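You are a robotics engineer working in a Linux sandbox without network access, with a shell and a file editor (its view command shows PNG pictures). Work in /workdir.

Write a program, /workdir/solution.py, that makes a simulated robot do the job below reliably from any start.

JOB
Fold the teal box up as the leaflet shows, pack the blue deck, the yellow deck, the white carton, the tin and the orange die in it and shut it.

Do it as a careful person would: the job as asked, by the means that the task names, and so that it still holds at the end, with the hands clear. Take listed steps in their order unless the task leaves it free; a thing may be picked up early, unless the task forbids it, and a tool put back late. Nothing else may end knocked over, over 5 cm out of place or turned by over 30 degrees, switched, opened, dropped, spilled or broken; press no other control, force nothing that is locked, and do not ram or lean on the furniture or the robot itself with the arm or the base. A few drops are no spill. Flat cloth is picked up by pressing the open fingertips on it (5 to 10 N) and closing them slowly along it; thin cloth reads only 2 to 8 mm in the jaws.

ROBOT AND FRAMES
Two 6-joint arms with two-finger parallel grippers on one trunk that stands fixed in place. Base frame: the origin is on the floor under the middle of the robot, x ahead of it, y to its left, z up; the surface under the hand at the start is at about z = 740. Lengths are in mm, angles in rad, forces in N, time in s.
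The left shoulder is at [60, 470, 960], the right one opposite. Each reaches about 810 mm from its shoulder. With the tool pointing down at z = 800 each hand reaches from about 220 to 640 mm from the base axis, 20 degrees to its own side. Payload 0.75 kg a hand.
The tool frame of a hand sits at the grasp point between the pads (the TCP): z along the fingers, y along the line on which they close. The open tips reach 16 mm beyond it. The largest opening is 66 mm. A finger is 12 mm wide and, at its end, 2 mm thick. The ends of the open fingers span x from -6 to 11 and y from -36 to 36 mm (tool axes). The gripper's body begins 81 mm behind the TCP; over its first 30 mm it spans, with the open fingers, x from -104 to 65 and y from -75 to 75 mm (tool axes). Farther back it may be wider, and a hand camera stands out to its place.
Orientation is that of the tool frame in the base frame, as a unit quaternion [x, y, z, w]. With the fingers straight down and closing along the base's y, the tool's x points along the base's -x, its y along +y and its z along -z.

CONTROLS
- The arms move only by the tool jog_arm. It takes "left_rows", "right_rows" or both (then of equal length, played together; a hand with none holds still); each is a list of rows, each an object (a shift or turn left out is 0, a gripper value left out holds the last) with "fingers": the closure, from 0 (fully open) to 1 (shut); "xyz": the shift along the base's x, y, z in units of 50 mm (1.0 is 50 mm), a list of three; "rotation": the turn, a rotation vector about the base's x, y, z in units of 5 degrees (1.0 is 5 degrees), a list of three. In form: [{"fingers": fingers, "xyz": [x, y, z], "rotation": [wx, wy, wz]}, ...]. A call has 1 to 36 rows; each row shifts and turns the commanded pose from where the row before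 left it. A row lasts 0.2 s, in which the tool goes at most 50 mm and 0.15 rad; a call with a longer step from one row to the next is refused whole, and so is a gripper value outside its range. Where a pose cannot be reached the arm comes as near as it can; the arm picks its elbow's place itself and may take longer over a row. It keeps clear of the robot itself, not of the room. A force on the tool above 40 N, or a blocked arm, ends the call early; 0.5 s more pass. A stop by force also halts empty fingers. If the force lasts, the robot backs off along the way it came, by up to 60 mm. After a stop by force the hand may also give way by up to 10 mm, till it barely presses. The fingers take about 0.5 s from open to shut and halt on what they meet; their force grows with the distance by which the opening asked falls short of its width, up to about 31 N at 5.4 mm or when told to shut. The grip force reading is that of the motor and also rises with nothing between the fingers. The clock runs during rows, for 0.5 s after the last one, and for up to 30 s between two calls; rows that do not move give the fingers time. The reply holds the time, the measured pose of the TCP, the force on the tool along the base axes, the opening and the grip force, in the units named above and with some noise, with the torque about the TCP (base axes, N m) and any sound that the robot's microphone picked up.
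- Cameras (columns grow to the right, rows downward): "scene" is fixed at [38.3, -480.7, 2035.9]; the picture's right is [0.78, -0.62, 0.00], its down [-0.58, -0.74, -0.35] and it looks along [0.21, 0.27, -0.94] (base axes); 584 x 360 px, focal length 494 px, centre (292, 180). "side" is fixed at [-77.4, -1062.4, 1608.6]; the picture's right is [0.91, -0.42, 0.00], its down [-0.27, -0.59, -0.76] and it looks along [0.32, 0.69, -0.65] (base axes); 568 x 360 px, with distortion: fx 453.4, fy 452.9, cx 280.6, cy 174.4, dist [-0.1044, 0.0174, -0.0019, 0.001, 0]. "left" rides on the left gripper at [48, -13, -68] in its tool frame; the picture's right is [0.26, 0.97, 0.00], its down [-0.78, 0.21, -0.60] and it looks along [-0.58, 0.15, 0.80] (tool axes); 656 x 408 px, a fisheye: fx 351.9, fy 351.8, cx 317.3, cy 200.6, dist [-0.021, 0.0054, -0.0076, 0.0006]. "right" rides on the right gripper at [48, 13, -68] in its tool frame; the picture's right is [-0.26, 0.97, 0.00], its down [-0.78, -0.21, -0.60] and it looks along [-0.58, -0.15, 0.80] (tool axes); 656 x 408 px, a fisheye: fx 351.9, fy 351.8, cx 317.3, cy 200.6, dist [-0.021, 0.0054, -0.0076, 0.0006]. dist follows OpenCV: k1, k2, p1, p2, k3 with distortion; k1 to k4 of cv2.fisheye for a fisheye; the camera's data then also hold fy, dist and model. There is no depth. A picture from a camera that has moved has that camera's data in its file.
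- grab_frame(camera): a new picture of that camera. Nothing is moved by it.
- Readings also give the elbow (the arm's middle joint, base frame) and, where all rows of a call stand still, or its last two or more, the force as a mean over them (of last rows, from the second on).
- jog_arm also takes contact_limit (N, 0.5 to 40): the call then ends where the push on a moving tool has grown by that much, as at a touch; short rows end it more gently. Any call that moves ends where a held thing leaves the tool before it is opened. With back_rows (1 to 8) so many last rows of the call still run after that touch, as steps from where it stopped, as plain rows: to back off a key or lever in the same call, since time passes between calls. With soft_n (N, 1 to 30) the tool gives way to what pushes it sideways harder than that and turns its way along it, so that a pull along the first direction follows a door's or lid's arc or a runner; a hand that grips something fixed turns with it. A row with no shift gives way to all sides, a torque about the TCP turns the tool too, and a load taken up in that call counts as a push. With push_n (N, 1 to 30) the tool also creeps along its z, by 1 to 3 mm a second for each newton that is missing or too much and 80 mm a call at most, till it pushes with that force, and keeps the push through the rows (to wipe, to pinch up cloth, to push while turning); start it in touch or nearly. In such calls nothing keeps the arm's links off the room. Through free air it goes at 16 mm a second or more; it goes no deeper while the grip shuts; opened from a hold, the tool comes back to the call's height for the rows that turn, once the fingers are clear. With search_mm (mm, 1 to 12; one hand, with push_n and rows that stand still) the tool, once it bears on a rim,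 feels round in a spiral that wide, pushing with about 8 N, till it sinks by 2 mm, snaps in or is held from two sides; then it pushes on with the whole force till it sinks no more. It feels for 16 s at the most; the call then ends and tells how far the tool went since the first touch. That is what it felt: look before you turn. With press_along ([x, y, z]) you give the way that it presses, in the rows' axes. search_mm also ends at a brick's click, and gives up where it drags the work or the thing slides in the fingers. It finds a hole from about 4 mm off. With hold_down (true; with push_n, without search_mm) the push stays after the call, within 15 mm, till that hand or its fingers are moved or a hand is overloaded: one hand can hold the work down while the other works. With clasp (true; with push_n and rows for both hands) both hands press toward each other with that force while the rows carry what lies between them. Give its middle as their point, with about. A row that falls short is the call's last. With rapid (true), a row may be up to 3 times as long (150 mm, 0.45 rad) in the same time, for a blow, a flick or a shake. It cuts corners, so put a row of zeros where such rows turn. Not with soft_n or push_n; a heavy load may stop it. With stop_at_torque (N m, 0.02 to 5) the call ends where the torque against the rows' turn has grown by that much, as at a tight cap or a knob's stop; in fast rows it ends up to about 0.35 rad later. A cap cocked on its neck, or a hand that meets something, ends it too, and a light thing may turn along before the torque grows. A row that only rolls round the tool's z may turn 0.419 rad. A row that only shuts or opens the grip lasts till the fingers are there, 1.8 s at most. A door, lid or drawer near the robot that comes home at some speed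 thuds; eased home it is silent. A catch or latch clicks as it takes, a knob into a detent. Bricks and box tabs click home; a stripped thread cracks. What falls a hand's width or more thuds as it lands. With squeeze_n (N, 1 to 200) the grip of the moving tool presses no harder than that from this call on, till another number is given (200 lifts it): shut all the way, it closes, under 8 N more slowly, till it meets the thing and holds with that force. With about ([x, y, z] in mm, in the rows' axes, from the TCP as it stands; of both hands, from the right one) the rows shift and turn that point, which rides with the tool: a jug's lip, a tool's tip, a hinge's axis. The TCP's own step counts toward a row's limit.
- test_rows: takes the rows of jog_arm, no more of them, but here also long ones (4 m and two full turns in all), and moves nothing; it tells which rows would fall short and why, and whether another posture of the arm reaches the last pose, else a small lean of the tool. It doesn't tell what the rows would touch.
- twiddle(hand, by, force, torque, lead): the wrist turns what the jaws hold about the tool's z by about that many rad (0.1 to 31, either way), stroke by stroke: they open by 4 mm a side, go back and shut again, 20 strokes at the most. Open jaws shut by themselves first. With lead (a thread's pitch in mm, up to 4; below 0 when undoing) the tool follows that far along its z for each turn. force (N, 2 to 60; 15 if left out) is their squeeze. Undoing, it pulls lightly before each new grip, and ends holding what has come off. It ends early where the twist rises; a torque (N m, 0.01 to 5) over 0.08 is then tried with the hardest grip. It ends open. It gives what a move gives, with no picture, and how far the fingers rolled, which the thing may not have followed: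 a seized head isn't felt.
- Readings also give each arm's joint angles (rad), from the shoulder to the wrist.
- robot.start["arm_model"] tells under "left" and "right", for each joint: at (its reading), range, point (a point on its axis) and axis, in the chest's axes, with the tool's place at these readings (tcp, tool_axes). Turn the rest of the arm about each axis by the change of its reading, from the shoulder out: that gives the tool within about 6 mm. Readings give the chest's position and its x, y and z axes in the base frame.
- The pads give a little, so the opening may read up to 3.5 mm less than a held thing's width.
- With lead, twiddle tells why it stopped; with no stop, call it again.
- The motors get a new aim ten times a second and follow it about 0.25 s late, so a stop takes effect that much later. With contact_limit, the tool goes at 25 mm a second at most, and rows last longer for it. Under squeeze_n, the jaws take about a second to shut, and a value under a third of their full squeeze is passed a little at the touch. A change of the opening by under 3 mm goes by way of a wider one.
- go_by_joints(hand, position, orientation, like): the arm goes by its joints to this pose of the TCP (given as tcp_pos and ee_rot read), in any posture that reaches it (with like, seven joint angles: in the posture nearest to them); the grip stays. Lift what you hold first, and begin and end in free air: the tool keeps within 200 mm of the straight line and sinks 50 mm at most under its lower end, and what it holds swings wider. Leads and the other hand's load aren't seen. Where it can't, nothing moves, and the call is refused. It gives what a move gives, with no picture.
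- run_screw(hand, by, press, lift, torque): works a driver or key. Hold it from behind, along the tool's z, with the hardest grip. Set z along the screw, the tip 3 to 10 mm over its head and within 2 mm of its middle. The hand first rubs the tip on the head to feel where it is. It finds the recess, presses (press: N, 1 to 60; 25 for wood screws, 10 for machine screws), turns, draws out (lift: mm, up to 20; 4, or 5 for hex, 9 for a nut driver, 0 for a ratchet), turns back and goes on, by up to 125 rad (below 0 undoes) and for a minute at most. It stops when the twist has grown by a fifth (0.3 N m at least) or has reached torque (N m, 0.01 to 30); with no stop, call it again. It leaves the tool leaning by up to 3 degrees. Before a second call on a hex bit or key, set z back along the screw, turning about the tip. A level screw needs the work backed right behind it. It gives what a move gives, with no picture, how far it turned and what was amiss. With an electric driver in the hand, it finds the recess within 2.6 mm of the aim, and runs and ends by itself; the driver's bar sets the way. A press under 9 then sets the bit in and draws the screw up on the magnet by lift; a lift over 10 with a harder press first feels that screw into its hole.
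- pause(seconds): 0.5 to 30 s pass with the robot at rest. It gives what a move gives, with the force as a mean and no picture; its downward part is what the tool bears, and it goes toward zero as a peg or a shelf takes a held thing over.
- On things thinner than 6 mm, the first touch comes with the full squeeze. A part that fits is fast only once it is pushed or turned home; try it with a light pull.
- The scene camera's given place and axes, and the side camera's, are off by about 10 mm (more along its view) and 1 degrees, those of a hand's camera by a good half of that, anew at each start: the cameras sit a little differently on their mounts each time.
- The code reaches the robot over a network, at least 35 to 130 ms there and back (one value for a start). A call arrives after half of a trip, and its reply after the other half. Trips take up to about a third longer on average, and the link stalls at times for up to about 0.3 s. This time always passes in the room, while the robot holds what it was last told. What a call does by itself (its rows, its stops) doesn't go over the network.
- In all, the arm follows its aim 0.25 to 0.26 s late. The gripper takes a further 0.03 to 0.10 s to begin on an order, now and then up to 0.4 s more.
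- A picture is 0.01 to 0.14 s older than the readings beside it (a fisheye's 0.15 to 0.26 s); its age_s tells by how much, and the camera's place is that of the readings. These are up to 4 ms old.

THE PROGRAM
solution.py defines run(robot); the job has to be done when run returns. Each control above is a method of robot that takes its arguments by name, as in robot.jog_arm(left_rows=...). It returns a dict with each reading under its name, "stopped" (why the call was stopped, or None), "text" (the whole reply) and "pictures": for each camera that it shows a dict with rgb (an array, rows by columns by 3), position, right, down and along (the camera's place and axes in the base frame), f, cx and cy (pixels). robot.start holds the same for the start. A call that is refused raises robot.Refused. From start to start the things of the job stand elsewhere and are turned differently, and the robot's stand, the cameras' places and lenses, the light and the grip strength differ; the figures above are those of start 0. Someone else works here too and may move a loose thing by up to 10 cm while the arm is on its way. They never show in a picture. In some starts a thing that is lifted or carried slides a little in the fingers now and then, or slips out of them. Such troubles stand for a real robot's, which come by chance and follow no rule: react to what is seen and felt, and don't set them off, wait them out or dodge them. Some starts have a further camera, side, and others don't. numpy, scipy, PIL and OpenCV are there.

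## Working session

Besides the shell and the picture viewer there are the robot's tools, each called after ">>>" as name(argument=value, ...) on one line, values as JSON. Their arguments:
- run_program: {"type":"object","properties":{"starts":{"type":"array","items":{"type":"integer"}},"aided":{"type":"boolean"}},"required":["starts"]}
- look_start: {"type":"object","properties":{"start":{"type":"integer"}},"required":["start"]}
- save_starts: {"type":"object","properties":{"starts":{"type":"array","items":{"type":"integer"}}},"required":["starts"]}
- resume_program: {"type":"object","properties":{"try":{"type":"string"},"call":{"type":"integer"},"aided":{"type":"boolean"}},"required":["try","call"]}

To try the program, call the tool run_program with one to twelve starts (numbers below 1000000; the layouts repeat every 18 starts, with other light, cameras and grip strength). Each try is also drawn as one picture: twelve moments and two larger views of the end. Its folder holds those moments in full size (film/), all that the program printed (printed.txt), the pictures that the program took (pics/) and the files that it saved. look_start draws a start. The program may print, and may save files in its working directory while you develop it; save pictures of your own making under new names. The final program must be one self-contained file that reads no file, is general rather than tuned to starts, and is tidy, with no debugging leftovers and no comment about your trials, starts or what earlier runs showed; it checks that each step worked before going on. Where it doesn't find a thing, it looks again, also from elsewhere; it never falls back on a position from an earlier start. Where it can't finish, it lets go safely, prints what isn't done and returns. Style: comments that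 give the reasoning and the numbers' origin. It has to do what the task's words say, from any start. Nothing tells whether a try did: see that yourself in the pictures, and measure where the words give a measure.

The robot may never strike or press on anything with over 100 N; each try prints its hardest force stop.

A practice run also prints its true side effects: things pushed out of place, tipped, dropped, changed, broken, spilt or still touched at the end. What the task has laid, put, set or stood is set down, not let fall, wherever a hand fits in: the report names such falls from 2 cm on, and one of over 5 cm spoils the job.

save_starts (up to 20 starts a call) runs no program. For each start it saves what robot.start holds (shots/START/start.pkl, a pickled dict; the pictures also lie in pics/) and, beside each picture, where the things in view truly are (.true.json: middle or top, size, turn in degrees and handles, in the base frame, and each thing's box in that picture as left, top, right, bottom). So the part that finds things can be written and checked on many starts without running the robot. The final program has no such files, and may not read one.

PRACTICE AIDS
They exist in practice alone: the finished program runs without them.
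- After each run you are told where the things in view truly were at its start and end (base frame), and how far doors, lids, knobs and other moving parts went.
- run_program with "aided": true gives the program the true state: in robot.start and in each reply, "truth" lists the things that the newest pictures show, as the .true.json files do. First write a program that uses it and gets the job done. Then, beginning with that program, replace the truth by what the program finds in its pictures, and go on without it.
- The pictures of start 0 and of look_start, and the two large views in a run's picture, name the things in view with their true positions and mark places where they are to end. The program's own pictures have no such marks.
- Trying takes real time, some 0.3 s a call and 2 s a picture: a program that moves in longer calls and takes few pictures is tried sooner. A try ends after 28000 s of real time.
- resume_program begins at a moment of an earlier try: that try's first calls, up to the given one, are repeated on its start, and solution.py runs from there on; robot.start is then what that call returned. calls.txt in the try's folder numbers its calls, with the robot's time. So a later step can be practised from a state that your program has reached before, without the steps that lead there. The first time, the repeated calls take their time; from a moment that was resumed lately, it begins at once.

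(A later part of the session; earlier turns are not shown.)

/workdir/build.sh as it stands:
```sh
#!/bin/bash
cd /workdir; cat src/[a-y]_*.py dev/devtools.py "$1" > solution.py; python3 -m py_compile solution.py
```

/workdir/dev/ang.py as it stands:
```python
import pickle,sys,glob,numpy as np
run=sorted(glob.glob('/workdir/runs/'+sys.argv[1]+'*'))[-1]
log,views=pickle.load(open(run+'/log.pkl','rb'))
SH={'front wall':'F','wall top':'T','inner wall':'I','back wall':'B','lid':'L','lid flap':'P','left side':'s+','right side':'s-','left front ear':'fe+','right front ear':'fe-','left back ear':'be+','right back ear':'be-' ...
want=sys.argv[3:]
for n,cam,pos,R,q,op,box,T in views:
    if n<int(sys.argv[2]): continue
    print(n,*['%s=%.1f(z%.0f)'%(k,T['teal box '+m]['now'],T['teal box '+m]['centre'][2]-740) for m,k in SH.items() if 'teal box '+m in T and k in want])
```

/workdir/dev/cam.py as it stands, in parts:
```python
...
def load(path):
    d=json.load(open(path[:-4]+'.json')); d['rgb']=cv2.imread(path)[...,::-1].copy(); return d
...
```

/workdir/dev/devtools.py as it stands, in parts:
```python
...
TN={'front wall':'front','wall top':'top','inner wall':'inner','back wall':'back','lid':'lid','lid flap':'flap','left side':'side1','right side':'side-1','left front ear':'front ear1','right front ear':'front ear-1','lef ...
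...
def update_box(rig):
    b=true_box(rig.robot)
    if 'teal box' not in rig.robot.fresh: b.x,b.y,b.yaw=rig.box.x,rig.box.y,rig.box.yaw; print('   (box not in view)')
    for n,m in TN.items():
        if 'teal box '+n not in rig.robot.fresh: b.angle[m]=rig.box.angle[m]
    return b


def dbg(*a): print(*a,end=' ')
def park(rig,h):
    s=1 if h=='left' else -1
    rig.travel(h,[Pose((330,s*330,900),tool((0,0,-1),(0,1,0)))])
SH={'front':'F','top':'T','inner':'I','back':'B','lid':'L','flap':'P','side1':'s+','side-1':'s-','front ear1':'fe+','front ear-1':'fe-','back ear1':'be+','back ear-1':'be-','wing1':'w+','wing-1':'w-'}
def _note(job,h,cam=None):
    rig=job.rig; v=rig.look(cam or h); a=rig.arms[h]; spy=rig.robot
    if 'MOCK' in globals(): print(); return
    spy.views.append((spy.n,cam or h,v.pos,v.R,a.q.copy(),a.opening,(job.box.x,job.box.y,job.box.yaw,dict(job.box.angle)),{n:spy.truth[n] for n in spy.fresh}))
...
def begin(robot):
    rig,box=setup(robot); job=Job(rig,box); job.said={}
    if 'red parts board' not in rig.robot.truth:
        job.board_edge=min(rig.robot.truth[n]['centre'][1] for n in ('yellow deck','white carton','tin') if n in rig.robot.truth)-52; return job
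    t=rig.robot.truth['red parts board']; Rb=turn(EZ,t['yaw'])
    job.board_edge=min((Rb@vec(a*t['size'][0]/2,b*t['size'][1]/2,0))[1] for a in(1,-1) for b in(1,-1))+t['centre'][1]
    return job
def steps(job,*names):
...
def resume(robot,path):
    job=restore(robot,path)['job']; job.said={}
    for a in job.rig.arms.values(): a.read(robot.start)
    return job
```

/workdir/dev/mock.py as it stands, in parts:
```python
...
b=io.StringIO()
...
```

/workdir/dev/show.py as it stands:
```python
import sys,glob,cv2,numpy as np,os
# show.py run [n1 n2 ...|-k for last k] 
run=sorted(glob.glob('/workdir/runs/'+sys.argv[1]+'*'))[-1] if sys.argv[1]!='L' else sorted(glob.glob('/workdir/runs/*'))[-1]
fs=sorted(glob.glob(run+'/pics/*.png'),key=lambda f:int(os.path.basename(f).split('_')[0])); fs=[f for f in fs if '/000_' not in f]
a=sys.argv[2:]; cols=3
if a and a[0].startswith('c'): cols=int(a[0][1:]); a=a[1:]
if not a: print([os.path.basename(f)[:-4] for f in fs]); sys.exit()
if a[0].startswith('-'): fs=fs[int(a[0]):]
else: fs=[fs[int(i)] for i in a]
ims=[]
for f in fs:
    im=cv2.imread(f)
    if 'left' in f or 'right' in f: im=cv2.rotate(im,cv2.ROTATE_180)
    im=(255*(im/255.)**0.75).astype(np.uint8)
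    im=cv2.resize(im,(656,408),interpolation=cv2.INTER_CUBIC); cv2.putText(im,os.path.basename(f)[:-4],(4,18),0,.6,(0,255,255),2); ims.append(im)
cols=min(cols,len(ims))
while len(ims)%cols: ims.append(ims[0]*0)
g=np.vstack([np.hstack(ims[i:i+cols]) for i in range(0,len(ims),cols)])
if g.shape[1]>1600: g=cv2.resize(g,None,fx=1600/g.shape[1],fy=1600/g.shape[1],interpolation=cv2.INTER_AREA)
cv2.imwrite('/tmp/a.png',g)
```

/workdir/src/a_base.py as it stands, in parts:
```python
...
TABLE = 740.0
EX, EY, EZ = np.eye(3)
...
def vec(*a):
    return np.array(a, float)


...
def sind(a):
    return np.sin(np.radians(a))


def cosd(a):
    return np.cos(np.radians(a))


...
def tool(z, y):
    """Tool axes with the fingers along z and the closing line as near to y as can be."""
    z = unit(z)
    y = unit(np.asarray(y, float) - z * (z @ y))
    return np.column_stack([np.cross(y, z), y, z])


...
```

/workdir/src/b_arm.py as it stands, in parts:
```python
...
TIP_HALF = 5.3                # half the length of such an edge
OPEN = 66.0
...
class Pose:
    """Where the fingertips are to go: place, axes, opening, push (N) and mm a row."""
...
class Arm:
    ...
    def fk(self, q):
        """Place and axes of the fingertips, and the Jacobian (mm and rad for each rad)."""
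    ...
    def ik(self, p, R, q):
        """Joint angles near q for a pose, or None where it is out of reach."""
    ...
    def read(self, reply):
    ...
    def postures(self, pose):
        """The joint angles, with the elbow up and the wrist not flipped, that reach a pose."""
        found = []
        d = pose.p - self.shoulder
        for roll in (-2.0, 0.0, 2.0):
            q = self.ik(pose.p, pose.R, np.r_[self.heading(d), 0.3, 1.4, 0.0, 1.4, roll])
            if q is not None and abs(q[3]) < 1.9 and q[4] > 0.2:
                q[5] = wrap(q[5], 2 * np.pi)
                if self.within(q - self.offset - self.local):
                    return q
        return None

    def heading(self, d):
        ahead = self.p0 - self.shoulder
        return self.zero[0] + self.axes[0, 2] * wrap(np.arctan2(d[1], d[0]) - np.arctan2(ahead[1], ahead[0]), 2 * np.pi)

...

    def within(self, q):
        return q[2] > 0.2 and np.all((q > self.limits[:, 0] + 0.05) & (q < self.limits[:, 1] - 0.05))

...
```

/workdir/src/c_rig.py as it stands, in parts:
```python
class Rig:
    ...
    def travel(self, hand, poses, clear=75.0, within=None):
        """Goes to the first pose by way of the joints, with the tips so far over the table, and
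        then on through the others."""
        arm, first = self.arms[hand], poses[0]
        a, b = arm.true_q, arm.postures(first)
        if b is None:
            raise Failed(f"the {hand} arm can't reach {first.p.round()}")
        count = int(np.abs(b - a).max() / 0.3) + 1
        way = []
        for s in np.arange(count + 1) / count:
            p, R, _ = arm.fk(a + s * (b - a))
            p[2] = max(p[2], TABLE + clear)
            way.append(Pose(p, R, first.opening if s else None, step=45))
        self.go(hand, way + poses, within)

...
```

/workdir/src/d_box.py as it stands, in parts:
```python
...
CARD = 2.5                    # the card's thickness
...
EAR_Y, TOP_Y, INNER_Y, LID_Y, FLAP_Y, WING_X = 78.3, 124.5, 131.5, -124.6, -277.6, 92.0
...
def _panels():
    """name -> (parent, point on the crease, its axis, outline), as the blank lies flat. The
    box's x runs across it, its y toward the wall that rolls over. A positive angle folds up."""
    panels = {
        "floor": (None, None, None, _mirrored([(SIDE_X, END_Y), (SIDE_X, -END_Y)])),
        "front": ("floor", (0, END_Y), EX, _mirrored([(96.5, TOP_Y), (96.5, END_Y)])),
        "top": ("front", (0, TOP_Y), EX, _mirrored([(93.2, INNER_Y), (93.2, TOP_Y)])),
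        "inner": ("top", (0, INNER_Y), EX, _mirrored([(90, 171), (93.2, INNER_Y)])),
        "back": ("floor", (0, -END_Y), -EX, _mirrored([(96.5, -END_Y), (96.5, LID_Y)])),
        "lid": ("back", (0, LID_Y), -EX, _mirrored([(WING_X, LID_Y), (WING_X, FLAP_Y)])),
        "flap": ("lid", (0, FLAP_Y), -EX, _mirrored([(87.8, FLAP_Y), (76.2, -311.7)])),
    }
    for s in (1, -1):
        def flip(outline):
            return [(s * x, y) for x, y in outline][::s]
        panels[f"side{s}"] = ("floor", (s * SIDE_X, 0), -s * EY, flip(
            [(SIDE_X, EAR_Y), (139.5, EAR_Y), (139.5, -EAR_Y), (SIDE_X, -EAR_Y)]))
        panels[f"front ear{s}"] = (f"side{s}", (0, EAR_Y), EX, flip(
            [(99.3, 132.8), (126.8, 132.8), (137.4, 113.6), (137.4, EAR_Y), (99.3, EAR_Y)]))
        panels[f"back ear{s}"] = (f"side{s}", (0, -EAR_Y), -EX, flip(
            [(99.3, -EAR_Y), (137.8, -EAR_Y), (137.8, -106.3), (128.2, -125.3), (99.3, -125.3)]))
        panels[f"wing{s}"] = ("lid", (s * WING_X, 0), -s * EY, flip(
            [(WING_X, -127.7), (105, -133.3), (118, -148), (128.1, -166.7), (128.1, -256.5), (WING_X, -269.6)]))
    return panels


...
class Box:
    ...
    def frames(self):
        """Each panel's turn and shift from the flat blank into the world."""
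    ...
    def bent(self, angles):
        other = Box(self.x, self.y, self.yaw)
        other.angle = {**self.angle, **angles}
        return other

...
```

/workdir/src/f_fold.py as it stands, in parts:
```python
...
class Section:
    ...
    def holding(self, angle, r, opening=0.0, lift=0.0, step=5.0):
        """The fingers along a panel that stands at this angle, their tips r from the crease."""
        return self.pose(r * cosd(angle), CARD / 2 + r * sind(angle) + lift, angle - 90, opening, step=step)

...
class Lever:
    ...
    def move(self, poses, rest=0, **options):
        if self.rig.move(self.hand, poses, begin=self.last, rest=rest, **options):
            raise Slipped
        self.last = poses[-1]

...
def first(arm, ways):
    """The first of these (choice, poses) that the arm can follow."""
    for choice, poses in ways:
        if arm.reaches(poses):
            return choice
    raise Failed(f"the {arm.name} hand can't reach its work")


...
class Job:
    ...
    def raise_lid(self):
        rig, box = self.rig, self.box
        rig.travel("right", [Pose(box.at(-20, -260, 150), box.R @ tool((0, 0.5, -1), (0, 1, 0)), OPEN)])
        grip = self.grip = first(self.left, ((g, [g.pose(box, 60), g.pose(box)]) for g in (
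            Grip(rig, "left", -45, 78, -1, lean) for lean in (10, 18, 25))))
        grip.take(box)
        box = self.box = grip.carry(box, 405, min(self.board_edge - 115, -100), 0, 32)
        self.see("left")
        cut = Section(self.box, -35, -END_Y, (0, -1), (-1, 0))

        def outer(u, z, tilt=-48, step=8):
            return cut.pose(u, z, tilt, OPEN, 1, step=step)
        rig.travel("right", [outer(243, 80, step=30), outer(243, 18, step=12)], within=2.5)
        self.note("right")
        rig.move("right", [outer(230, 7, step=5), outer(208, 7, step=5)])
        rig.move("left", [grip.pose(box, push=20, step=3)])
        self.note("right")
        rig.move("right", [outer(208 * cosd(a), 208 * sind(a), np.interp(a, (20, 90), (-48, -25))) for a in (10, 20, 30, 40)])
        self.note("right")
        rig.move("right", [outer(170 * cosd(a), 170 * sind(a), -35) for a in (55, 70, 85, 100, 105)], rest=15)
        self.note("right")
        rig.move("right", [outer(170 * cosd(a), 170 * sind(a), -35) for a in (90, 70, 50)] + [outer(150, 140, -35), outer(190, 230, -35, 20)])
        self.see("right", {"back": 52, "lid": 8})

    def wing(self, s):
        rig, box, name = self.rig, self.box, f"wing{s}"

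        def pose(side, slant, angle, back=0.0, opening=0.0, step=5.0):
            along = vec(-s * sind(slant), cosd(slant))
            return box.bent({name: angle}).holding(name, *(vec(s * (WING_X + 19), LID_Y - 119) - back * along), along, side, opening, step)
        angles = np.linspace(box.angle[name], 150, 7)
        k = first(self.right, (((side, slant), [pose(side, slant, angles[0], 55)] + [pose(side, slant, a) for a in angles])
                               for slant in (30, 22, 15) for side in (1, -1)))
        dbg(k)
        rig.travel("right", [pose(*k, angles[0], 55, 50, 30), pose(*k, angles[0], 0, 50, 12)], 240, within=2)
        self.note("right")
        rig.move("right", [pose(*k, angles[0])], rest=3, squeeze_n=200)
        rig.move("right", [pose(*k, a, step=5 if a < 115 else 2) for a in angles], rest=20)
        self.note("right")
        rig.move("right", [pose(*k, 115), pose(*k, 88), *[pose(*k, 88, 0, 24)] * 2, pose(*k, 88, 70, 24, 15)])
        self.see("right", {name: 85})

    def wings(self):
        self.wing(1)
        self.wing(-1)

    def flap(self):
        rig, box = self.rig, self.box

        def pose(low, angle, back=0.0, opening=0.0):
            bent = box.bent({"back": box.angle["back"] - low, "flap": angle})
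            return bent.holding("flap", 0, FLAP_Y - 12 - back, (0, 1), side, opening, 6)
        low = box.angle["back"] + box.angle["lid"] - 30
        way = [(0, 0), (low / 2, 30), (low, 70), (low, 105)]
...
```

>>> resume_program(try="050_start2", call=161, aided=true)

```text
start 2: the program ran to its end; ended at 638 s after 89 calls; force stops 0; side effects: travel box front is still touched; travel box inner is still touched; picture: runs/051_start2/film.png
truly, at the start (base frame, mm): teal box middle [419.0, -180.0, 741.0], turned 177.0 degrees; blue deck middle [484.0, 151.0, 758.0], turned -87.0 degrees; teal box inside top [418.0, -182.0, 743.0], turned 177.0 degrees; yellow deck middle [483.0, 55.0, 758.0], turned -94.0 degrees; white carton middle [383.0, 56.0, 762.0], turned -85.0 degrees; tin middle [384.0, 152.0, 761.0], turned -90.0 degrees; orange die middle [293.0, 104.0, 761.0], turned -76.0 degrees; red parts board middle [388.0, 104.0, 744.0], turned -90.0 degrees; teal box right side middle [301.0, -174.0, 741.0], turned to 0.0 degrees (shut 90.0, open 0.0); teal box inner wall middle [427.0, -28.0, 741.0], turned to 0.0 degrees (shut 90.0, open 0.0); teal box right front ear middle [306.0, -69.0, 741.0], turned to -0.0 degrees (shut 90.0, open 0.0); teal box wall top middle [425.0, -52.0, 741.0], turned to -0.0 degrees (shut 90.0, open 0.0); teal box front wall middle [424.0, -77.0, 741.0], turned to -0.0 degrees (shut 90.0, open 0.0); teal box right back ear middle [295.0, -276.0, 741.0], turned to 0.0 degrees (shut 90.0, open 0.0); teal box back wall middle [413.0, -283.0, 741.0], turned to -0.0 degrees (shut 90.0, open 0.0); teal box left side middle [537.0, -187.0, 741.0], turned to 0.0 degrees (shut 90.0, open 0.0)
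truly, at the end (base frame, mm): teal box middle [409.0, -107.0, 741.0], turned -178.0 degrees; blue deck middle [484.0, 155.0, 758.0], turned -87.0 degrees; teal box inside top [409.0, -109.0, 743.0], turned -178.0 degrees; yellow deck middle [484.0, 59.0, 758.0], turned -94.0 degrees; white carton middle [384.0, 58.0, 762.0], turned -85.0 degrees; tin middle [384.0, 154.0, 761.0], turned -90.0 degrees; orange die middle [294.0, 106.0, 761.0], turned -76.0 degrees; teal box right front ear middle [336.0, -31.0, 764.0], turned to 89.9 degrees (shut 90.0, open 0.0); teal box inner wall middle [406.0, -33.0, 764.0], turned to 98.5 degrees (shut 90.0, open 0.0); teal box front wall middle [406.0, -26.0, 763.0], turned to 90.5 degrees (shut 90.0, open 0.0); teal box wall top middle [406.0, -30.0, 785.0], turned to 82.0 degrees (shut 90.0, open 0.0); teal box right lid wing middle [306.0, -290.0, 814.0], turned to 1.2 degrees (shut 90.0, open 0.0); teal box right side middle [312.0, -110.0, 763.0], turned to 88.8 degrees (shut 90.0, open 0.0); teal box lid flap middle [416.0, -354.0, 875.0], turned to 1.2 degrees (shut 90.0, open 0.0); teal box left front ear middle [475.0, -27.0, 762.0], turned to 89.9 degrees (shut 90.0, open 0.0); teal box lid middle [414.0, -284.0, 812.0], turned to 14.9 degrees (shut 90.0, open 0.0)
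truly, parts that move: teal box right side turns from 90 (shut) to 0 (open) degrees: 0 at the start, 0 to 89.9 on the way, 88.8 at the end; teal box inner wall turns from 90 (shut) to 0 (open) degrees: 0 at the start, 0 to 103.7 on the way, 98.5 at the end; teal box right front ear turns from 90 (shut) to 0 (open) degrees: -0 at the start, -0 to 107.1 on the way, 89.9 at the end; teal box wall top turns from 90 (shut) to 0 (open) degrees: -0 at the start, -0 to 96.7 on the way, 82 at the end; teal box front wall turns from 90 (shut) to 0 (open) degrees: -0 at the start, -0 to 91.4 on the way, 90.5 at the end; teal box right back ear turns from 90 (shut) to 0 (open) degrees: 0 at the start, 0 to 155.2 on the way, 91.7 at the end; teal box back wall turns from 90 (shut) to 0 (open) degrees: -0 at the start, -1.6 to 0.3 on the way, 0 at the end; teal box left side turns from 90 (shut) to 0 (open) degrees: 0 at the start, 0 to 91.7 on the way, 91.7 at the end
[163l -55,153,47 o0 F-2,3,2 | 388,-120 -2 s-=89 fe-=86 T=34 F=51 be-=74 fe+=80]
[165l -49,104,57 o56 F0,0,2 | 388,-120 -2 T=42 F=70 fe+=85]
[167l -47,81,52 o60 F-1,3,2 | 388,-120 -2 I=3 fe-=89 F=86 fe+=91]
[169l -47,69,38 o57 F-1,1,5 | 388,-120 -2 I=10 T=61 F=89 fe+=97]
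[171l -53,68,1 o30 F0,1,6 | 388,-120 -2 I=55 T=97 fe+=90]
[173l -53,73,1 o21 F3,-7,-1 | 388,-120 -2 I=80 T=84]
[176l -52,79,1 o10 F3,-6,-1 | 389,-120 -2 I=102 T=79]
[178l -52,79,1 o9 F3,-4,-3 | 389,-120 -2]
[180l -54,81,85 o40 F2,-6,-1 | 389,-120 -1 I=99]
  !! 186  ['heard: click, click']
[187l -31,78,44 o0 F0,1,24 | 389,-119 -1 s+=89]
[190r -80,-22,121 o46 F0,1,-3 | 390,-120 -1]
== roll_over 190
[199r -78,-42,24 o2 F6,4,-5 | 391,-120 0 be-=155]
[201r -58,-75,72 o30 F0,0,-2 | 390,-122 0 be-=92 be+=64]
[208r 80,-39,20 o3 F-10,-5,3 | 390,-122 0 be+=155]
[210r 61,-76,69 o30 F-1,1,-1 | 389,-123 -1 s+=92 be+=92]
== back_ears 211
[219l -45,80,43 o8 F0,1,-2 | 405,-110 0 T=82]
[223r -36,-302,44 o66 F-1,0,3 | 406,-112 0]
[226r -36,-268,31 o66 F2,-1,-2 | 404,-105 0 L=3]
[228r -31,-216,157 o66 F0,-2,-3 | 405,-106 0 L=13]
[231r -28,-9,184 o66 F-3,-2,0 | 405,-106 0 L=34]
[233r -33,-238,251 o66 F0,-1,-2 | 406,-107 1]
== raise_lid 233
(1, 22)   !! 234  ['right hand out of reach, approached as far as the arm can: row 7 (row 7: the arm is stretched; short by 4.0 mm and 0.017 rad)']
[237r 111,-167,138 o49 F7,1,0 | 406,-107 1 L=15]
[241r 75,-164,142 o0 F3,1,-1 | 406,-108 1]
[243r 93,-161,215 o24 F1,0,-1 | 407,-108 1]
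(1, 30)   !! 247  ["right hand out of reach, approached as far as the arm can: row 4 (row 4: the arm can't take that pose from this posture; short by 5.0 mm and 0.0 rad)"]
  !! 248  ["right hand out of reach, approached as far as the arm can: row 1 (row 1: the arm can't take that pose from this posture; short by 18.0 mm and 0.087 ra"]
[249r -105,-178,148 o50 F-1,-2,0 | 409,-107 2]
FAILED the right arm can't reach [ 299. -270.  882.]
```

```bash
cd /workdir; python3 dev/ang.py 051 219 B L P w+ w-; python3 dev/show.py 051 -8
```

```text
219 P=0.5(z21)
223 L=-0.2(z27) P=0.5(z24) w-=0.1(z27)
226 L=2.6(z10) P=0.5(z19) w-=0.1(z11)
228 L=13.4(z74) P=1.8(z137) w-=0.1(z76)
231 L=34.1(z114) P=1.3(z201) w-=0.1(z117)
233 P=1.3(z161)
237 L=14.8(z82) P=1.2(z152) w+=0.1(z84)
241 L=14.8(z82) P=1.2(z152) w+=0.1(z84)
243 P=1.2(z152) w+=0.1(z84)
249 P=1.2(z135) w-=1.2(z74)
```

View /tmp/a.png

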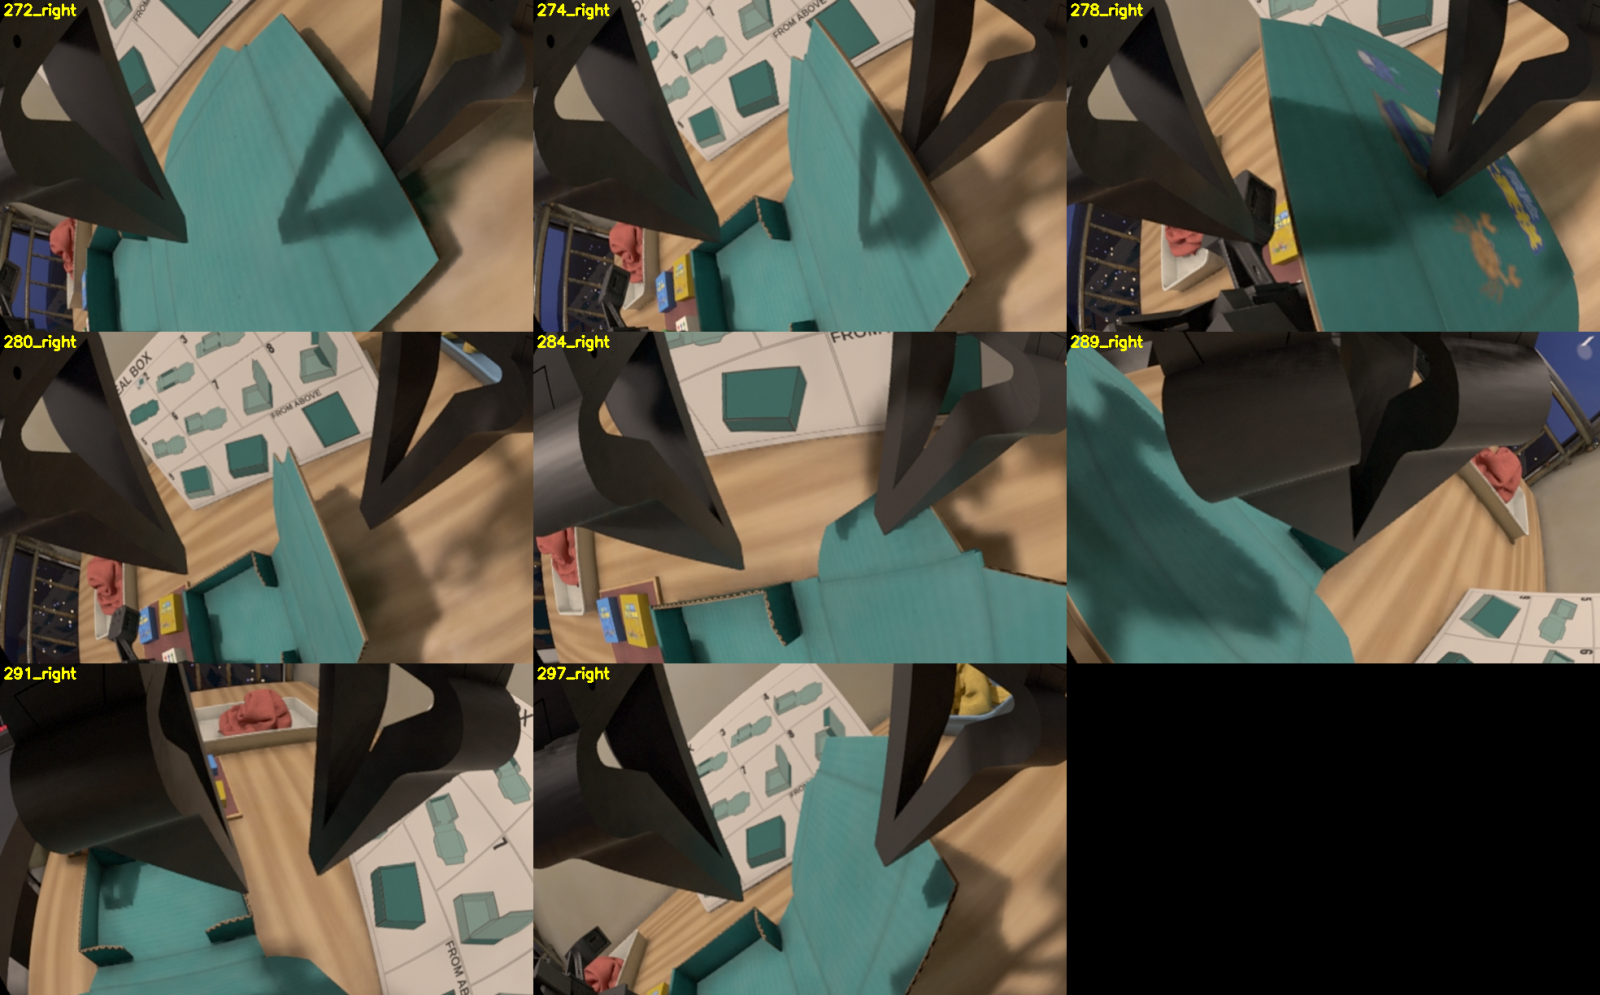

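```bash
cd /workdir; python3 - <<'E'
import pickle,numpy as np
np.set_printoptions(suppress=True,precision=2,linewidth=200)
log,views=pickle.load(open('runs/051_start2/log.pkl','rb'))
for n,name,k,r in log:
    if n>=232 and name=='jog_arm':
        print(n,len(k.get('right_rows',[])),np.array(r['right_joint angles'])[[0,1,3,4,5,6]],r['right_tcp_pos'],(r['stopped'] or '')[:200])
st=pickle.load(open('shots/2/start.pkl','rb'))
print(np.array(st['arm_model']['right']['range']))
print(np.array(st['arm_model']['right']['point'])); print(np.array(st['arm_model']['right']['axis'])); print(st['arm_model']['right']['at'])
E
```

```text
232 34 [-0.04 -0.08  2.01  0.69  1.32 -0.32] [374.7, -358.8, 1003.2] 
234 15 [0.1  0.96 0.39 0.73 2.09 0.17] [550.6, -302.7, 1001.0] 
235 12 [ 0.17  0.83  1.    0.56  1.65 -0.03] [527.8, -281.5, 882.8] 
236 5 [ 0.17  0.81  0.99  0.56  1.66 -0.04] [529.0, -281.9, 891.3] 
238 4 [ 0.17  0.81  0.98  0.56  1.67 -0.03] [529.4, -281.9, 895.0] 
239 36 [ 0.4   0.22  1.93  0.2   0.56 -2.01] [477.1, -271.1, 898.3] 
240 27 [ 0.36  0.18  2.04  0.43  0.41 -2.5 ] [471.9, -278.0, 895.7] 
242 21 [ 0.38  0.37  1.36  0.13  1.29 -1.21] [498.8, -267.9, 972.4] 
244 28 [ 0.64 -0.32  2.73 -0.18  0.11  0.99] [286.5, -305.2, 878.3] 
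245 5 [ 0.63 -0.32  2.72 -0.57  0.12  1.33] [295.1, -313.5, 879.9] 
246 5 [ 0.64 -0.32  2.73  0.06  0.11  0.68] [283.6, -301.9, 877.9] 
247 5 [ 0.61 -0.37  2.74  0.55  0.03  0.18] [295.9, -299.9, 899.2] 
248 3 [ 0.61 -0.37  2.74  0.53  0.02  0.19] [297.7, -299.2, 900.5] 
250 7 [ 0.61 -0.31  2.72  0.74 -0.08 -0.02] [317.5, -303.0, 899.9] 
[[-3.05  3.05]
 [-1.82  1.22]
 [ 0.    0.  ]
 [ 0.03  3.11]
 [-3.05  3.05]
 [-1.83  2.2 ]
 [-3.05  3.05]]
[[  60.  -470.   -48.1]
 [  60.  -470.     0. ]
 [  60.  -470.     0. ]
 [ 134.3 -378.3  282.2]
 [ 260.1 -223.1  272.3]
 [ 323.  -145.5  267.4]
 [ 321.5 -147.2  162.7]]
[[ 0.    0.    1.  ]
 [-0.78  0.63  0.  ]
 [ 0.    0.    0.  ]
 [-0.78  0.63  0.  ]
 [ 0.63  0.78 -0.05]
 [-0.78  0.63  0.  ]
 [-0.01 -0.02 -1.  ]]
[0.88977, 0.20019, 0.0, 1.41983, 0.00035, 1.54252, 0.88296]
```

```bash
cd /workdir; python3 - <<'E'
s=open('src/b_arm.py').read()
s=s.replace('''        return q[2] > 0.2 and np.all(''','''        """Whether the elbow and the wrist are well bent, and no joint is at its end."""
        return q[2] > 0.43 and q[4] > 0.2 and np.all(''')
s=s.replace('''            if q is not None and abs(q[3]) < 1.9 and q[4] > 0.2:''','''            if q is not None and abs(q[3]) < 1.9:''').replace('        found = []\n','')
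s=s.replace('''    def heading(self, d):''','''    def raised(self, q, z):
        """The posture with the tips brought up to z, or as far toward it as the arm allows."""
        p, R, _ = self.fk(q)
        for rise in np.linspace(0, z - p[2], 7)[1:] if z > p[2] else ():
            q1 = self.ik(p + rise * EZ, R, q)
            if q1 is None or not self.within(q1 - self.offset - self.local, 0.08):
                break
            q = q1
        return q

    def heading(self, d):''')
s=s.replace('''    def within(self, q):''','''    def within(self, q, margin=0.0):''').replace('''q[2] > 0.43 and q[4] > 0.2 and np.all((q > self.limits[:, 0] + 0.05) & (q < self.limits[:, 1] - 0.05))''','''q[2] > 0.43 + margin and q[4] > 0.2 + margin and np.all(
            (q > self.limits[:, 0] + 0.05 + margin) & (q < self.limits[:, 1] - 0.05 - margin))''')
open('src/b_arm.py','w').write(s)
s=open('src/c_rig.py').read()
s=s.replace('''            p, R, _ = arm.fk(a + s * (b - a))
            p[2] = max(p[2], TABLE + clear)
''','''            p, R, _ = arm.fk(arm.raised(a + s * (b - a), TABLE + clear))
''')
open('src/c_rig.py','w').write(s)
s=open('dev/devtools.py').read()
s=s.replace('''        if 'teal box '+n not in rig.robot.fresh: b.angle[m]=rig.box.angle[m]
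    return b
''','''        if 'teal box '+n not in rig.robot.fresh: b.angle[m]=rig.box.angle[m]
    spy=rig.robot
    C={n:c for n,c in (('lid',(0,-201.1,0)),('lid flap',(0,-294.6,0)),('left lid wing',(110,-198.6,0)),('right lid wing',(-110,-198.6,0))) if 'teal box '+n in spy.fresh}
    if C and 'teal box back wall' not in spy.fresh and spy.truth.get('teal box',{}).get('tilt',0)<2:
        known='teal box lid' in spy.fresh
        def res(x):
            F=b.bent({'back':x[0],'lid':x[1]}).frames()
            return np.r_[np.concatenate([F[TN[n]][0]@c+F[TN[n]][1]-spy.truth['teal box '+n]['centre'] for n,c in C.items()]),(x[1]-b.angle['lid'])*(10 if known else .1)]
        b.angle['back'],b.angle['lid']=least_squares(res,[b.angle['back'],b.angle['lid']]).x
        if b.angle['back']>3: print('(B%.0f L%.0f)'%(b.angle['back'],b.angle['lid']),end='')
    return b
''')
open('dev/devtools.py','w').write(s)
s=open('src/f_fold.py').read()
a=s.index('    def wing(self, s):'); b=s.index('    def wings(self):')
s=s[:a]+'''    def wing(self, s):
        rig, box, name = self.rig, self.box, f"wing{s}"

        def pose(side, slant, angle, back=0.0, opening=0.0, step=5.0):
            along = vec(-s * sind(slant), cosd(slant))
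            return box.bent({name: angle}).holding(name, *(vec(s * (WING_X + 20), LID_Y - 116) - back * along), along, side, opening, step)

        def ways():
            for second in (38, 30):
                for slant in (10, 0, -10):
                    for side in (1, -1):
                        yield (side, slant, second), ([pose(side, slant, 0, 50)] + [pose(side, slant, a) for a in range(0, 101, 25)]
                                                      + [pose(side, second, a) for a in (65, 95, 125, 155)])
        side, slant, second = first(self.right, ways())
        dbg(side, slant, second)
        rig.travel("right", [pose(side, slant, 0, 50, 56, 30), pose(side, slant, 0, 0, 56, 12)], 230, within=2)
        self.note("right")
        rig.move("right", [pose(side, slant, 0)], rest=3, squeeze_n=200)
        rig.move("right", [pose(side, slant, a) for a in range(25, 101, 25)], rest=3)
        self.note("right")
        rig.move("right", [pose(side, slant, 65), pose(side, slant, 65, 0, 24), pose(side, second, 65, 0, 24)])
        self.note("right")
        rig.move("right", [pose(side, second, 65)], rest=3)
        rig.move("right", [pose(side, second, a, step=5 if a < 115 else 2) for a in (90, 110, 125, 140, 155)], rest=20)
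        self.note("right")
        rig.move("right", [pose(side, second, 120), pose(side, second, 88), *[pose(side, second, 88, 0, 24)] * 2, pose(side, second, 88, 70, 24, 15)])
        self.see("right", {name: 85})

'''+s[b:]
s=s.replace('{"back": 52, "lid": 8}','{"back": 36, "lid": 15}')
open('src/f_fold.py','w').write(s)
E
cat > exp/e18.py <<'E'

def run(robot):
    if 'MOCK' in globals(): return steps(begin(robot),'side_walls','ears','front','roll_over','back_ears','raise_lid','wings','flap')
    job=resume(robot,'051_start2/ck_raise_lid.pkl')
    job.box.angle['lid']=15
    job.see('right')
    steps(job,'wings','flap')
E
./build.sh exp/e18.py; python3 dev/mock.py 2 v 2>&1 | grep -v '^$' | tail -15; sed -n '231,235p' runs/051_start2/calls.txt
```

```text
mock ok
. b5 r21:-7/10 r31:-7/10 r32:-7/10 r28:-7/10 
meet-7 r57:-7/10 r91:-7/10 
. b5 r21:-7/10 r31:-7/10 r32:-7/10 r28:-7/10 
meet-7 r57:-7/10 r91:-7/10 
== side_walls 71
== ears 108
== front 127
== roll_over 151
== back_ears 169
== raise_lid 186
1 10 30 
1 10 38 
== wings 214
== flap 221
231 589.6 s grab_frame
232 597.0 s jog_arm
233 597.1 s grab_frame
234 599.3 s jog_arm
235 602.3 s jog_arm
```

>>> resume_program(try="051_start2", call=233, aided=true)

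```text
start 2: the simulator could not run this start; take another
```

```bash
cd /workdir; ls runs | tail -3; ls runs/052* 2>/dev/null; cat runs/052*/printed.txt 2>/dev/null | tail; uptime; free -m; df -h /workdir /tmp | tail -2
```

```text
049_start2
050_start2
051_start2
 21:58:29 up  5:12,  0 users,  load average: 0.18, 0.05, 0.01
               total        used        free      shared  buff/cache   available
Mem:            3987         284        3648          13         272        3702
Swap:              0           0           0
/dev/vda        252G  2.0G   80G   3% /
/dev/vda        252G  2.0G   80G   3% /
```

>>> resume_program(try="051_start2", call=233, aided=true)

```text
start 2: the program ran to its end; ended at 702 s after 44 calls; force stops 1, the hardest at 40 N; side effects: travel box front is still touched; travel box inner is still touched; picture: runs/053_start2/film.png
truly, at the start (base frame, mm): teal box middle [419.0, -180.0, 741.0], turned 177.0 degrees; blue deck middle [484.0, 151.0, 758.0], turned -87.0 degrees; teal box inside top [418.0, -182.0, 743.0], turned 177.0 degrees; yellow deck middle [483.0, 55.0, 758.0], turned -94.0 degrees; white carton middle [383.0, 56.0, 762.0], turned -85.0 degrees; tin middle [384.0, 152.0, 761.0], turned -90.0 degrees; orange die middle [293.0, 104.0, 761.0], turned -76.0 degrees; red parts board middle [388.0, 104.0, 744.0], turned -90.0 degrees; teal box right side middle [301.0, -174.0, 741.0], turned to 0.0 degrees (shut 90.0, open 0.0); teal box inner wall middle [427.0, -28.0, 741.0], turned to 0.0 degrees (shut 90.0, open 0.0); teal box right front ear middle [306.0, -69.0, 741.0], turned to -0.0 degrees (shut 90.0, open 0.0); teal box wall top middle [425.0, -52.0, 741.0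], turned to -0.0 degrees (shut 90.0, open 0.0); teal box front wall middle [424.0, -77.0, 741.0], turned to -0.0 degrees (shut 90.0, open 0.0); teal box right back ear middle [295.0, -276.0, 741.0], turned to 0.0 degrees (shut 90.0, open 0.0); teal box back wall middle [413.0, -283.0, 741.0], turned to -0.0 degrees (shut 90.0, open 0.0); teal box left side middle [537.0, -187.0, 741.0], turned to 0.0 degrees (shut 90.0, open 0.0)
truly, at the end (base frame, mm): teal box middle [405.0, -110.0, 741.0], turned 180.0 degrees; blue deck middle [484.0, 155.0, 758.0], turned -87.0 degrees; teal box inside top [405.0, -112.0, 743.0], turned 180.0 degrees; yellow deck middle [484.0, 59.0, 758.0], turned -94.0 degrees; white carton middle [384.0, 58.0, 762.0], turned -85.0 degrees; tin middle [384.0, 154.0, 761.0], turned -90.0 degrees; orange die middle [294.0, 106.0, 761.0], turned -76.0 degrees; teal box right front ear middle [336.0, -32.0, 763.0], turned to 89.7 degrees (shut 90.0, open 0.0); teal box inner wall middle [405.0, -35.0, 764.0], turned to 97.1 degrees (shut 90.0, open 0.0); teal box front wall middle [406.0, -29.0, 763.0], turned to 90.3 degrees (shut 90.0, open 0.0); teal box wall top middle [405.0, -33.0, 785.0], turned to 83.5 degrees (shut 90.0, open 0.0); teal box lid flap middle [405.0, -339.0, 885.0], turned to 53.2 degrees (shut 90.0, open 0.0); teal box right side middle [309.0, -110.0, 763.0], turned to 88.9 degrees (shut 90.0, open 0.0); teal box left front ear middle [474.0, -32.0, 762.0], turned to 89.7 degrees (shut 90.0, open 0.0); red parts board middle [389.0, 106.0, 744.0], turned -90.0 degrees; teal box lid middle [405.0, -285.0, 816.0], turned to 12.7 degrees (shut 90.0, open 0.0)
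truly, parts that move: teal box right side turns from 90 (shut) to 0 (open) degrees: 0 at the start, 0 to 138.3 on the way, 88.9 at the end; teal box inner wall turns from 90 (shut) to 0 (open) degrees: 0 at the start, 0 to 103.1 on the way, 97.1 at the end; teal box right front ear turns from 90 (shut) to 0 (open) degrees: -0 at the start, -5.5 to 135.3 on the way, 89.7 at the end; teal box wall top turns from 90 (shut) to 0 (open) degrees: -0 at the start, -0 to 97 on the way, 83.5 at the end; teal box front wall turns from 90 (shut) to 0 (open) degrees: -0 at the start, -0 to 91.4 on the way, 90.3 at the end; teal box right back ear turns from 90 (shut) to 0 (open) degrees: 0 at the start, -5.7 to 154.5 on the way, 91.4 at the end; teal box back wall turns from 90 (shut) to 0 (open) degrees: -0 at the start, -1.6 to 2.1 on the way, -0 at the end; teal box left side turns from 90 (shut) to 0 (open) degrees: 0 at the start, 0 to 140.8 on the way, 91.8 at the end
[234r -37,-240,251 o66 F0,-1,-2 | 405,-106 1 s-=89 I=99 fe-=90 T=82 F=90 be-=91 fe+=90]
(B37 L14)1 10 30 [240r 112,-190,117 o56 F1,0,2 | 406,-107 1 L=16]
[243r 88,-170,132 o2 F4,1,0 | 405,-108 0 L=22 w+=99]
[245r 103,-169,134 o24 F-3,-1,0 | 405,-109 0 L=15 w+=51]
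[249r 66,-192,124 o4 F4,3,1 | 405,-110 0 t2 L=9 P=-9 w+=138]
[251r 97,-179,204 o24 F1,0,-2 | 406,-110 0 w+=81]
(B38 L8)1 10 38 [257r -114,-197,108 o56 F-1,-1,2 | 406,-110 0]
[260r -86,-177,129 o2 F-5,-6,2 | 407,-110 1 w-=98 L=4]
[262r -111,-174,126 o24 F-1,-1,0 | 406,-110 0 w-=50 L=14]
[266r -73,-175,123 o4 F-4,-5,0 | 405,-111 0 w-=126 L=3 P=-28]
[268r -102,-170,199 o24 F0,0,-2 | 405,-111 0 w-=74 P=-13]
(B37 L6)== wings 268
[275r -1,-243,102 o2 F2,-4,2 | 405,-111 0 L=14 P=98]
[277r -1,-204,203 o30 F1,1,-2 | 405,-110 0 P=53]
(B30 L13)== flap 277
```

```bash
cd /workdir; python3 dev/show.py 053 -12 c4 2>/dev/null || python3 dev/show.py 053 c4 -12; python3 dev/show.py 053 c4 -12
```

```text
(no output)
```

View /tmp/a.png

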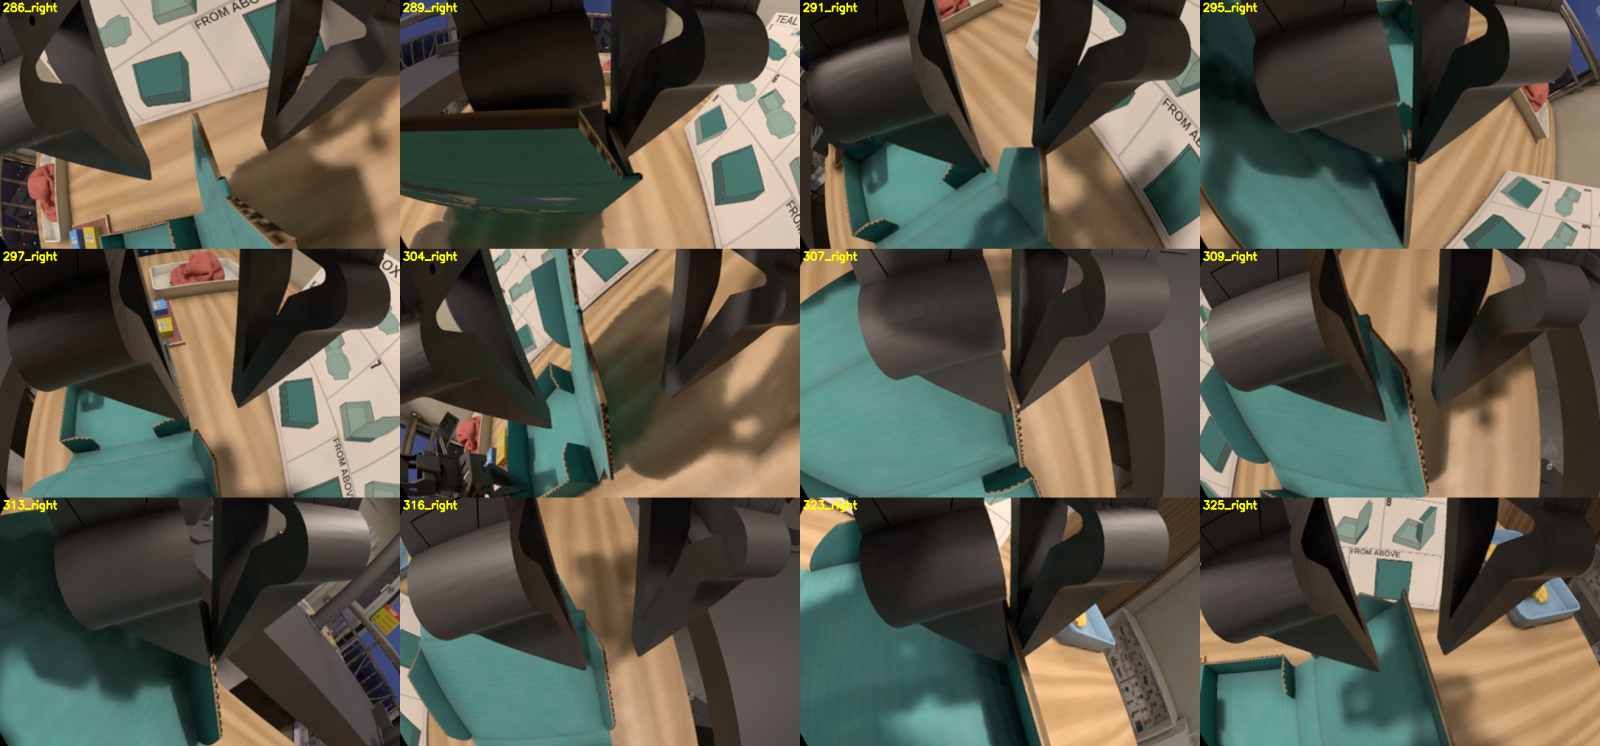

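```bash
cd /workdir; python3 - <<'E'
s=open('src/f_fold.py').read()
s=s.replace('for second in (38, 30):','for second in (30, 22):')
s=s.replace('for a in (65, 95, 125, 155)]','for a in (65, 95, 120, 140)]').replace('for a in (90, 110, 125, 140, 155)], rest=20)','for a in (90, 110, 125, 140)], rest=15)')
s=s.replace('''pose(side, second, 88), *[pose(side, second, 88, 0, 24)] * 2, pose(side, second, 88, 70, 24, 15)])
        self.see("right", {name: 85})
''','''pose(side, second, 78), *[pose(side, second, 78, 0, 30)] * 2, pose(side, second, 78, 50, 30, 15)])
        self.see("right", {name: 77})

    def crease_wing(self, s):
        rig, name = self.rig, f"wing{s}"
        R, t = self.box.frames()["lid"]
        rest = self.box.angle[name]

        def pose(side, tilt, span, ask=None, back=0.0, gap=0.0, step=3.0):
            across, outward = R @ vec(s * sind(tilt), 0, cosd(tilt)), R @ vec(s * cosd(tilt), 0, -sind(tilt))
            along = cosd(11) * R[:, 1] - sind(11) * outward
            corner = R @ vec(s * (WING_X - 26), LID_Y - 105 - back, -CARD / 2) + t
            return Pose(corner + TIP_HALF * outward + (span / 2 - gap) * across, tool(along, side * across),
                        span if ask is None else ask, step=step)

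        def span(tilt):
            # The wing's edge stays on the same spot of the pad, 8 mm from its inboard side.
            ahead = 26 * sind(tilt)
            return ahead + np.sqrt(36 ** 2 - (26 * cosd(tilt) - 8) ** 2) + CARD / 2
        edge = vec(26 + 36 * cosd(rest), 36 * sind(rest))
        start = np.degrees(np.arctan2(*edge) - np.arcsin(8 / np.linalg.norm(edge)))
        tilts = np.linspace(start, -10, 6)
        gap = (OPEN - span(start)) / 2
        side = first(self.right, ((k, [pose(k, start, OPEN, back=60)] + [pose(k, a, 40) for a in tilts]) for k in (1, -1)))
        rig.travel("right", [pose(side, start, OPEN, None, b, gap, step) for b, step in ((55, 30), (0, 12))], 200, within=2)
        self.note("right")
        rig.move("right", [pose(side, start, span(start), 11)], rest=3, squeeze_n=200)
        self.note("right")
        rig.move("right", [pose(side, a, span(a), 11) for a in tilts[1:4]])
        self.note("right")
        rig.move("right", [pose(side, a, span(a), 11) for a in tilts[4:]] + [pose(side, 0, 13, 11)], rest=10)
        self.note("right")
        rig.move("right", [pose(side, 0, 56, gap=5), pose(side, 0, 56, None, 95, 5, 15)])
        self.see("right", {name: 92})
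''')
s=s.replace('''        self.wing(1)
        self.wing(-1)
''','''        for s in (1, -1):
            self.wing(s)
            self.crease_wing(s)
''')
open('src/f_fold.py','w').write(s)
E
./build.sh exp/e18.py; python3 dev/mock.py 2 v 2>&1 | grep -v '^$' | tail -8
```

```text
== front 127
== roll_over 151
== back_ears 169
== raise_lid 186
1 10 30 
1 10 30 
== wings 235
== flap 241
```

>>> resume_program(try="051_start2", call=233, aided=true)

```text
start 2: the program ran to its end; ended at 735 s after 65 calls; force stops 0; side effects: travel box front is still touched; travel box inner is still touched; picture: runs/054_start2/film.png
truly, at the start (base frame, mm): teal box middle [419.0, -180.0, 741.0], turned 177.0 degrees; blue deck middle [484.0, 151.0, 758.0], turned -87.0 degrees; teal box inside top [418.0, -182.0, 743.0], turned 177.0 degrees; yellow deck middle [483.0, 55.0, 758.0], turned -94.0 degrees; white carton middle [383.0, 56.0, 762.0], turned -85.0 degrees; tin middle [384.0, 152.0, 761.0], turned -90.0 degrees; orange die middle [293.0, 104.0, 761.0], turned -76.0 degrees; red parts board middle [388.0, 104.0, 744.0], turned -90.0 degrees; teal box right side middle [301.0, -174.0, 741.0], turned to 0.0 degrees (shut 90.0, open 0.0); teal box inner wall middle [427.0, -28.0, 741.0], turned to 0.0 degrees (shut 90.0, open 0.0); teal box right front ear middle [306.0, -69.0, 741.0], turned to -0.0 degrees (shut 90.0, open 0.0); teal box wall top middle [425.0, -52.0, 741.0], turned to -0.0 degrees (shut 90.0, open 0.0); teal box front wall middle [424.0, -77.0, 741.0], turned to -0.0 degrees (shut 90.0, open 0.0); teal box right back ear middle [295.0, -276.0, 741.0], turned to 0.0 degrees (shut 90.0, open 0.0); teal box back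 wall middle [413.0, -283.0, 741.0], turned to -0.0 degrees (shut 90.0, open 0.0); teal box left side middle [537.0, -187.0, 741.0], turned to 0.0 degrees (shut 90.0, open 0.0)
truly, at the end (base frame, mm): teal box middle [409.0, -109.0, 742.0], turned -178.0 degrees; blue deck middle [484.0, 155.0, 758.0], turned -87.0 degrees; teal box inside top [409.0, -111.0, 744.0], turned -178.0 degrees; yellow deck middle [484.0, 59.0, 758.0], turned -94.0 degrees; white carton middle [384.0, 58.0, 762.0], turned -85.0 degrees; tin middle [384.0, 154.0, 761.0], turned -90.0 degrees; orange die middle [294.0, 106.0, 761.0], turned -76.0 degrees; teal box right front ear middle [338.0, -32.0, 765.0], turned to 89.5 degrees (shut 90.0, open 0.0); teal box inner wall middle [407.0, -34.0, 766.0], turned to 98.5 degrees (shut 90.0, open 0.0); teal box front wall middle [407.0, -27.0, 765.0], turned to 89.6 degrees (shut 90.0, open 0.0); teal box wall top middle [407.0, -31.0, 787.0], turned to 82.0 degrees (shut 90.0, open 0.0); teal box lid flap middle [417.0, -366.0, 849.0], turned to 51.4 degrees (shut 90.0, open 0.0); teal box right side middle [313.0, -112.0, 764.0], turned to 88.7 degrees (shut 90.0, open 0.0); teal box left front ear middle [476.0, -29.0, 764.0], turned to 89.6 degrees (shut 90.0, open 0.0); red parts board middle [389.0, 106.0, 744.0], turned -90.0 degrees; teal box lid middle [415.0, -297.0, 794.0], turned to 11.1 degrees (shut 90.0, open 0.0)
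truly, parts that move: teal box right side turns from 90 (shut) to 0 (open) degrees: 0 at the start, 0 to 88.8 on the way, 88.7 at the end; teal box inner wall turns from 90 (shut) to 0 (open) degrees: 0 at the start, 0 to 98.8 on the way, 98.5 at the end; teal box right front ear turns from 90 (shut) to 0 (open) degrees: -0 at the start, -0 to 90 on the way, 89.5 at the end; teal box wall top turns from 90 (shut) to 0 (open) degrees: -0 at the start, -0 to 82.1 on the way, 82 at the end; teal box front wall turns from 90 (shut) to 0 (open) degrees: -0 at the start, -0 to 90.5 on the way, 89.6 at the end; teal box right back ear turns from 90 (shut) to 0 (open) degrees: 0 at the start, 0 to 91.4 on the way, 91.3 at the end; teal box back wall turns from 90 (shut) to 0 (open) degrees: -0 at the start, -0 to -0 on the way, -0 at the end; teal box left side turns from 90 (shut) to 0 (open) degrees: 0 at the start, 0 to 91.7 on the way, 91.7 at the end
[234r -37,-240,251 o66 F0,0,-2 | 405,-106 1 s-=89 I=99 fe-=90 T=82 F=90 be-=91 s+=92]
(B37 L14)1 10 30 [239r 113,-188,118 o56 F-1,0,2 | 406,-107 1 L=16 fe+=90]
[242r 86,-172,132 o2 F5,2,0 | 404,-109 0 L=21 w+=100]
[244r 103,-171,133 o24 F-5,-2,-1 | 405,-109 0 L=14 w+=51]
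[248r 82,-185,132 o0 F2,1,0 | 404,-111 -1 w+=56]
[250r 110,-177,175 o30 F0,0,-2 | 404,-110 -1]
(B33 L9)[256r 90,-186,103 o66 F-2,0,1 | 404,-110 0 L=10]
[258r 93,-188,108 o11 F1,0,-1 | 404,-110 0]
[260r 76,-188,108 o11 F5,0,-2 | 404,-110 0]
[262r 75,-195,105 o11 F-3,0,2 | 404,-110 0]
[264r 71,-257,179 o56 F0,0,-2 | 404,-110 0]
(B23 L8)1 10 30 [269r -112,-221,76 o56 F-1,-1,2 | 404,-110 0]
[272r -86,-214,94 o3 F-2,3,0 | 404,-112 0 w-=98]
[274r -87,-218,99 o24 F3,0,-2 | 405,-111 1 w-=50]
[278r -65,-226,90 o5 F-5,0,0 | 415,-105 2 w-=122 P=-3]
[280r -86,-246,143 o30 F0,0,-3 | 411,-108 1 w-=70]
(B25 L9)[282r -87,-200,91 o66 F1,1,1 | 410,-108 1]
[284r -87,-199,90 o11 F2,-1,1 | 410,-108 1]
[286r -70,-200,95 o11 F0,0,-3 | 410,-108 1]
[288r -70,-206,83 o11 F0,0,2 | 410,-108 1]
[290r -71,-276,150 o56 F0,1,-2 | 410,-108 1]
(B21 L6)== wings 290
[296r 16,-235,115 o2 F-4,0,0 | 413,-108 3 L=14 P=96]
[298r 12,-270,169 o30 F-1,-1,-1 | 409,-109 2 L=11 P=51]
(B19 L11)== flap 298
```

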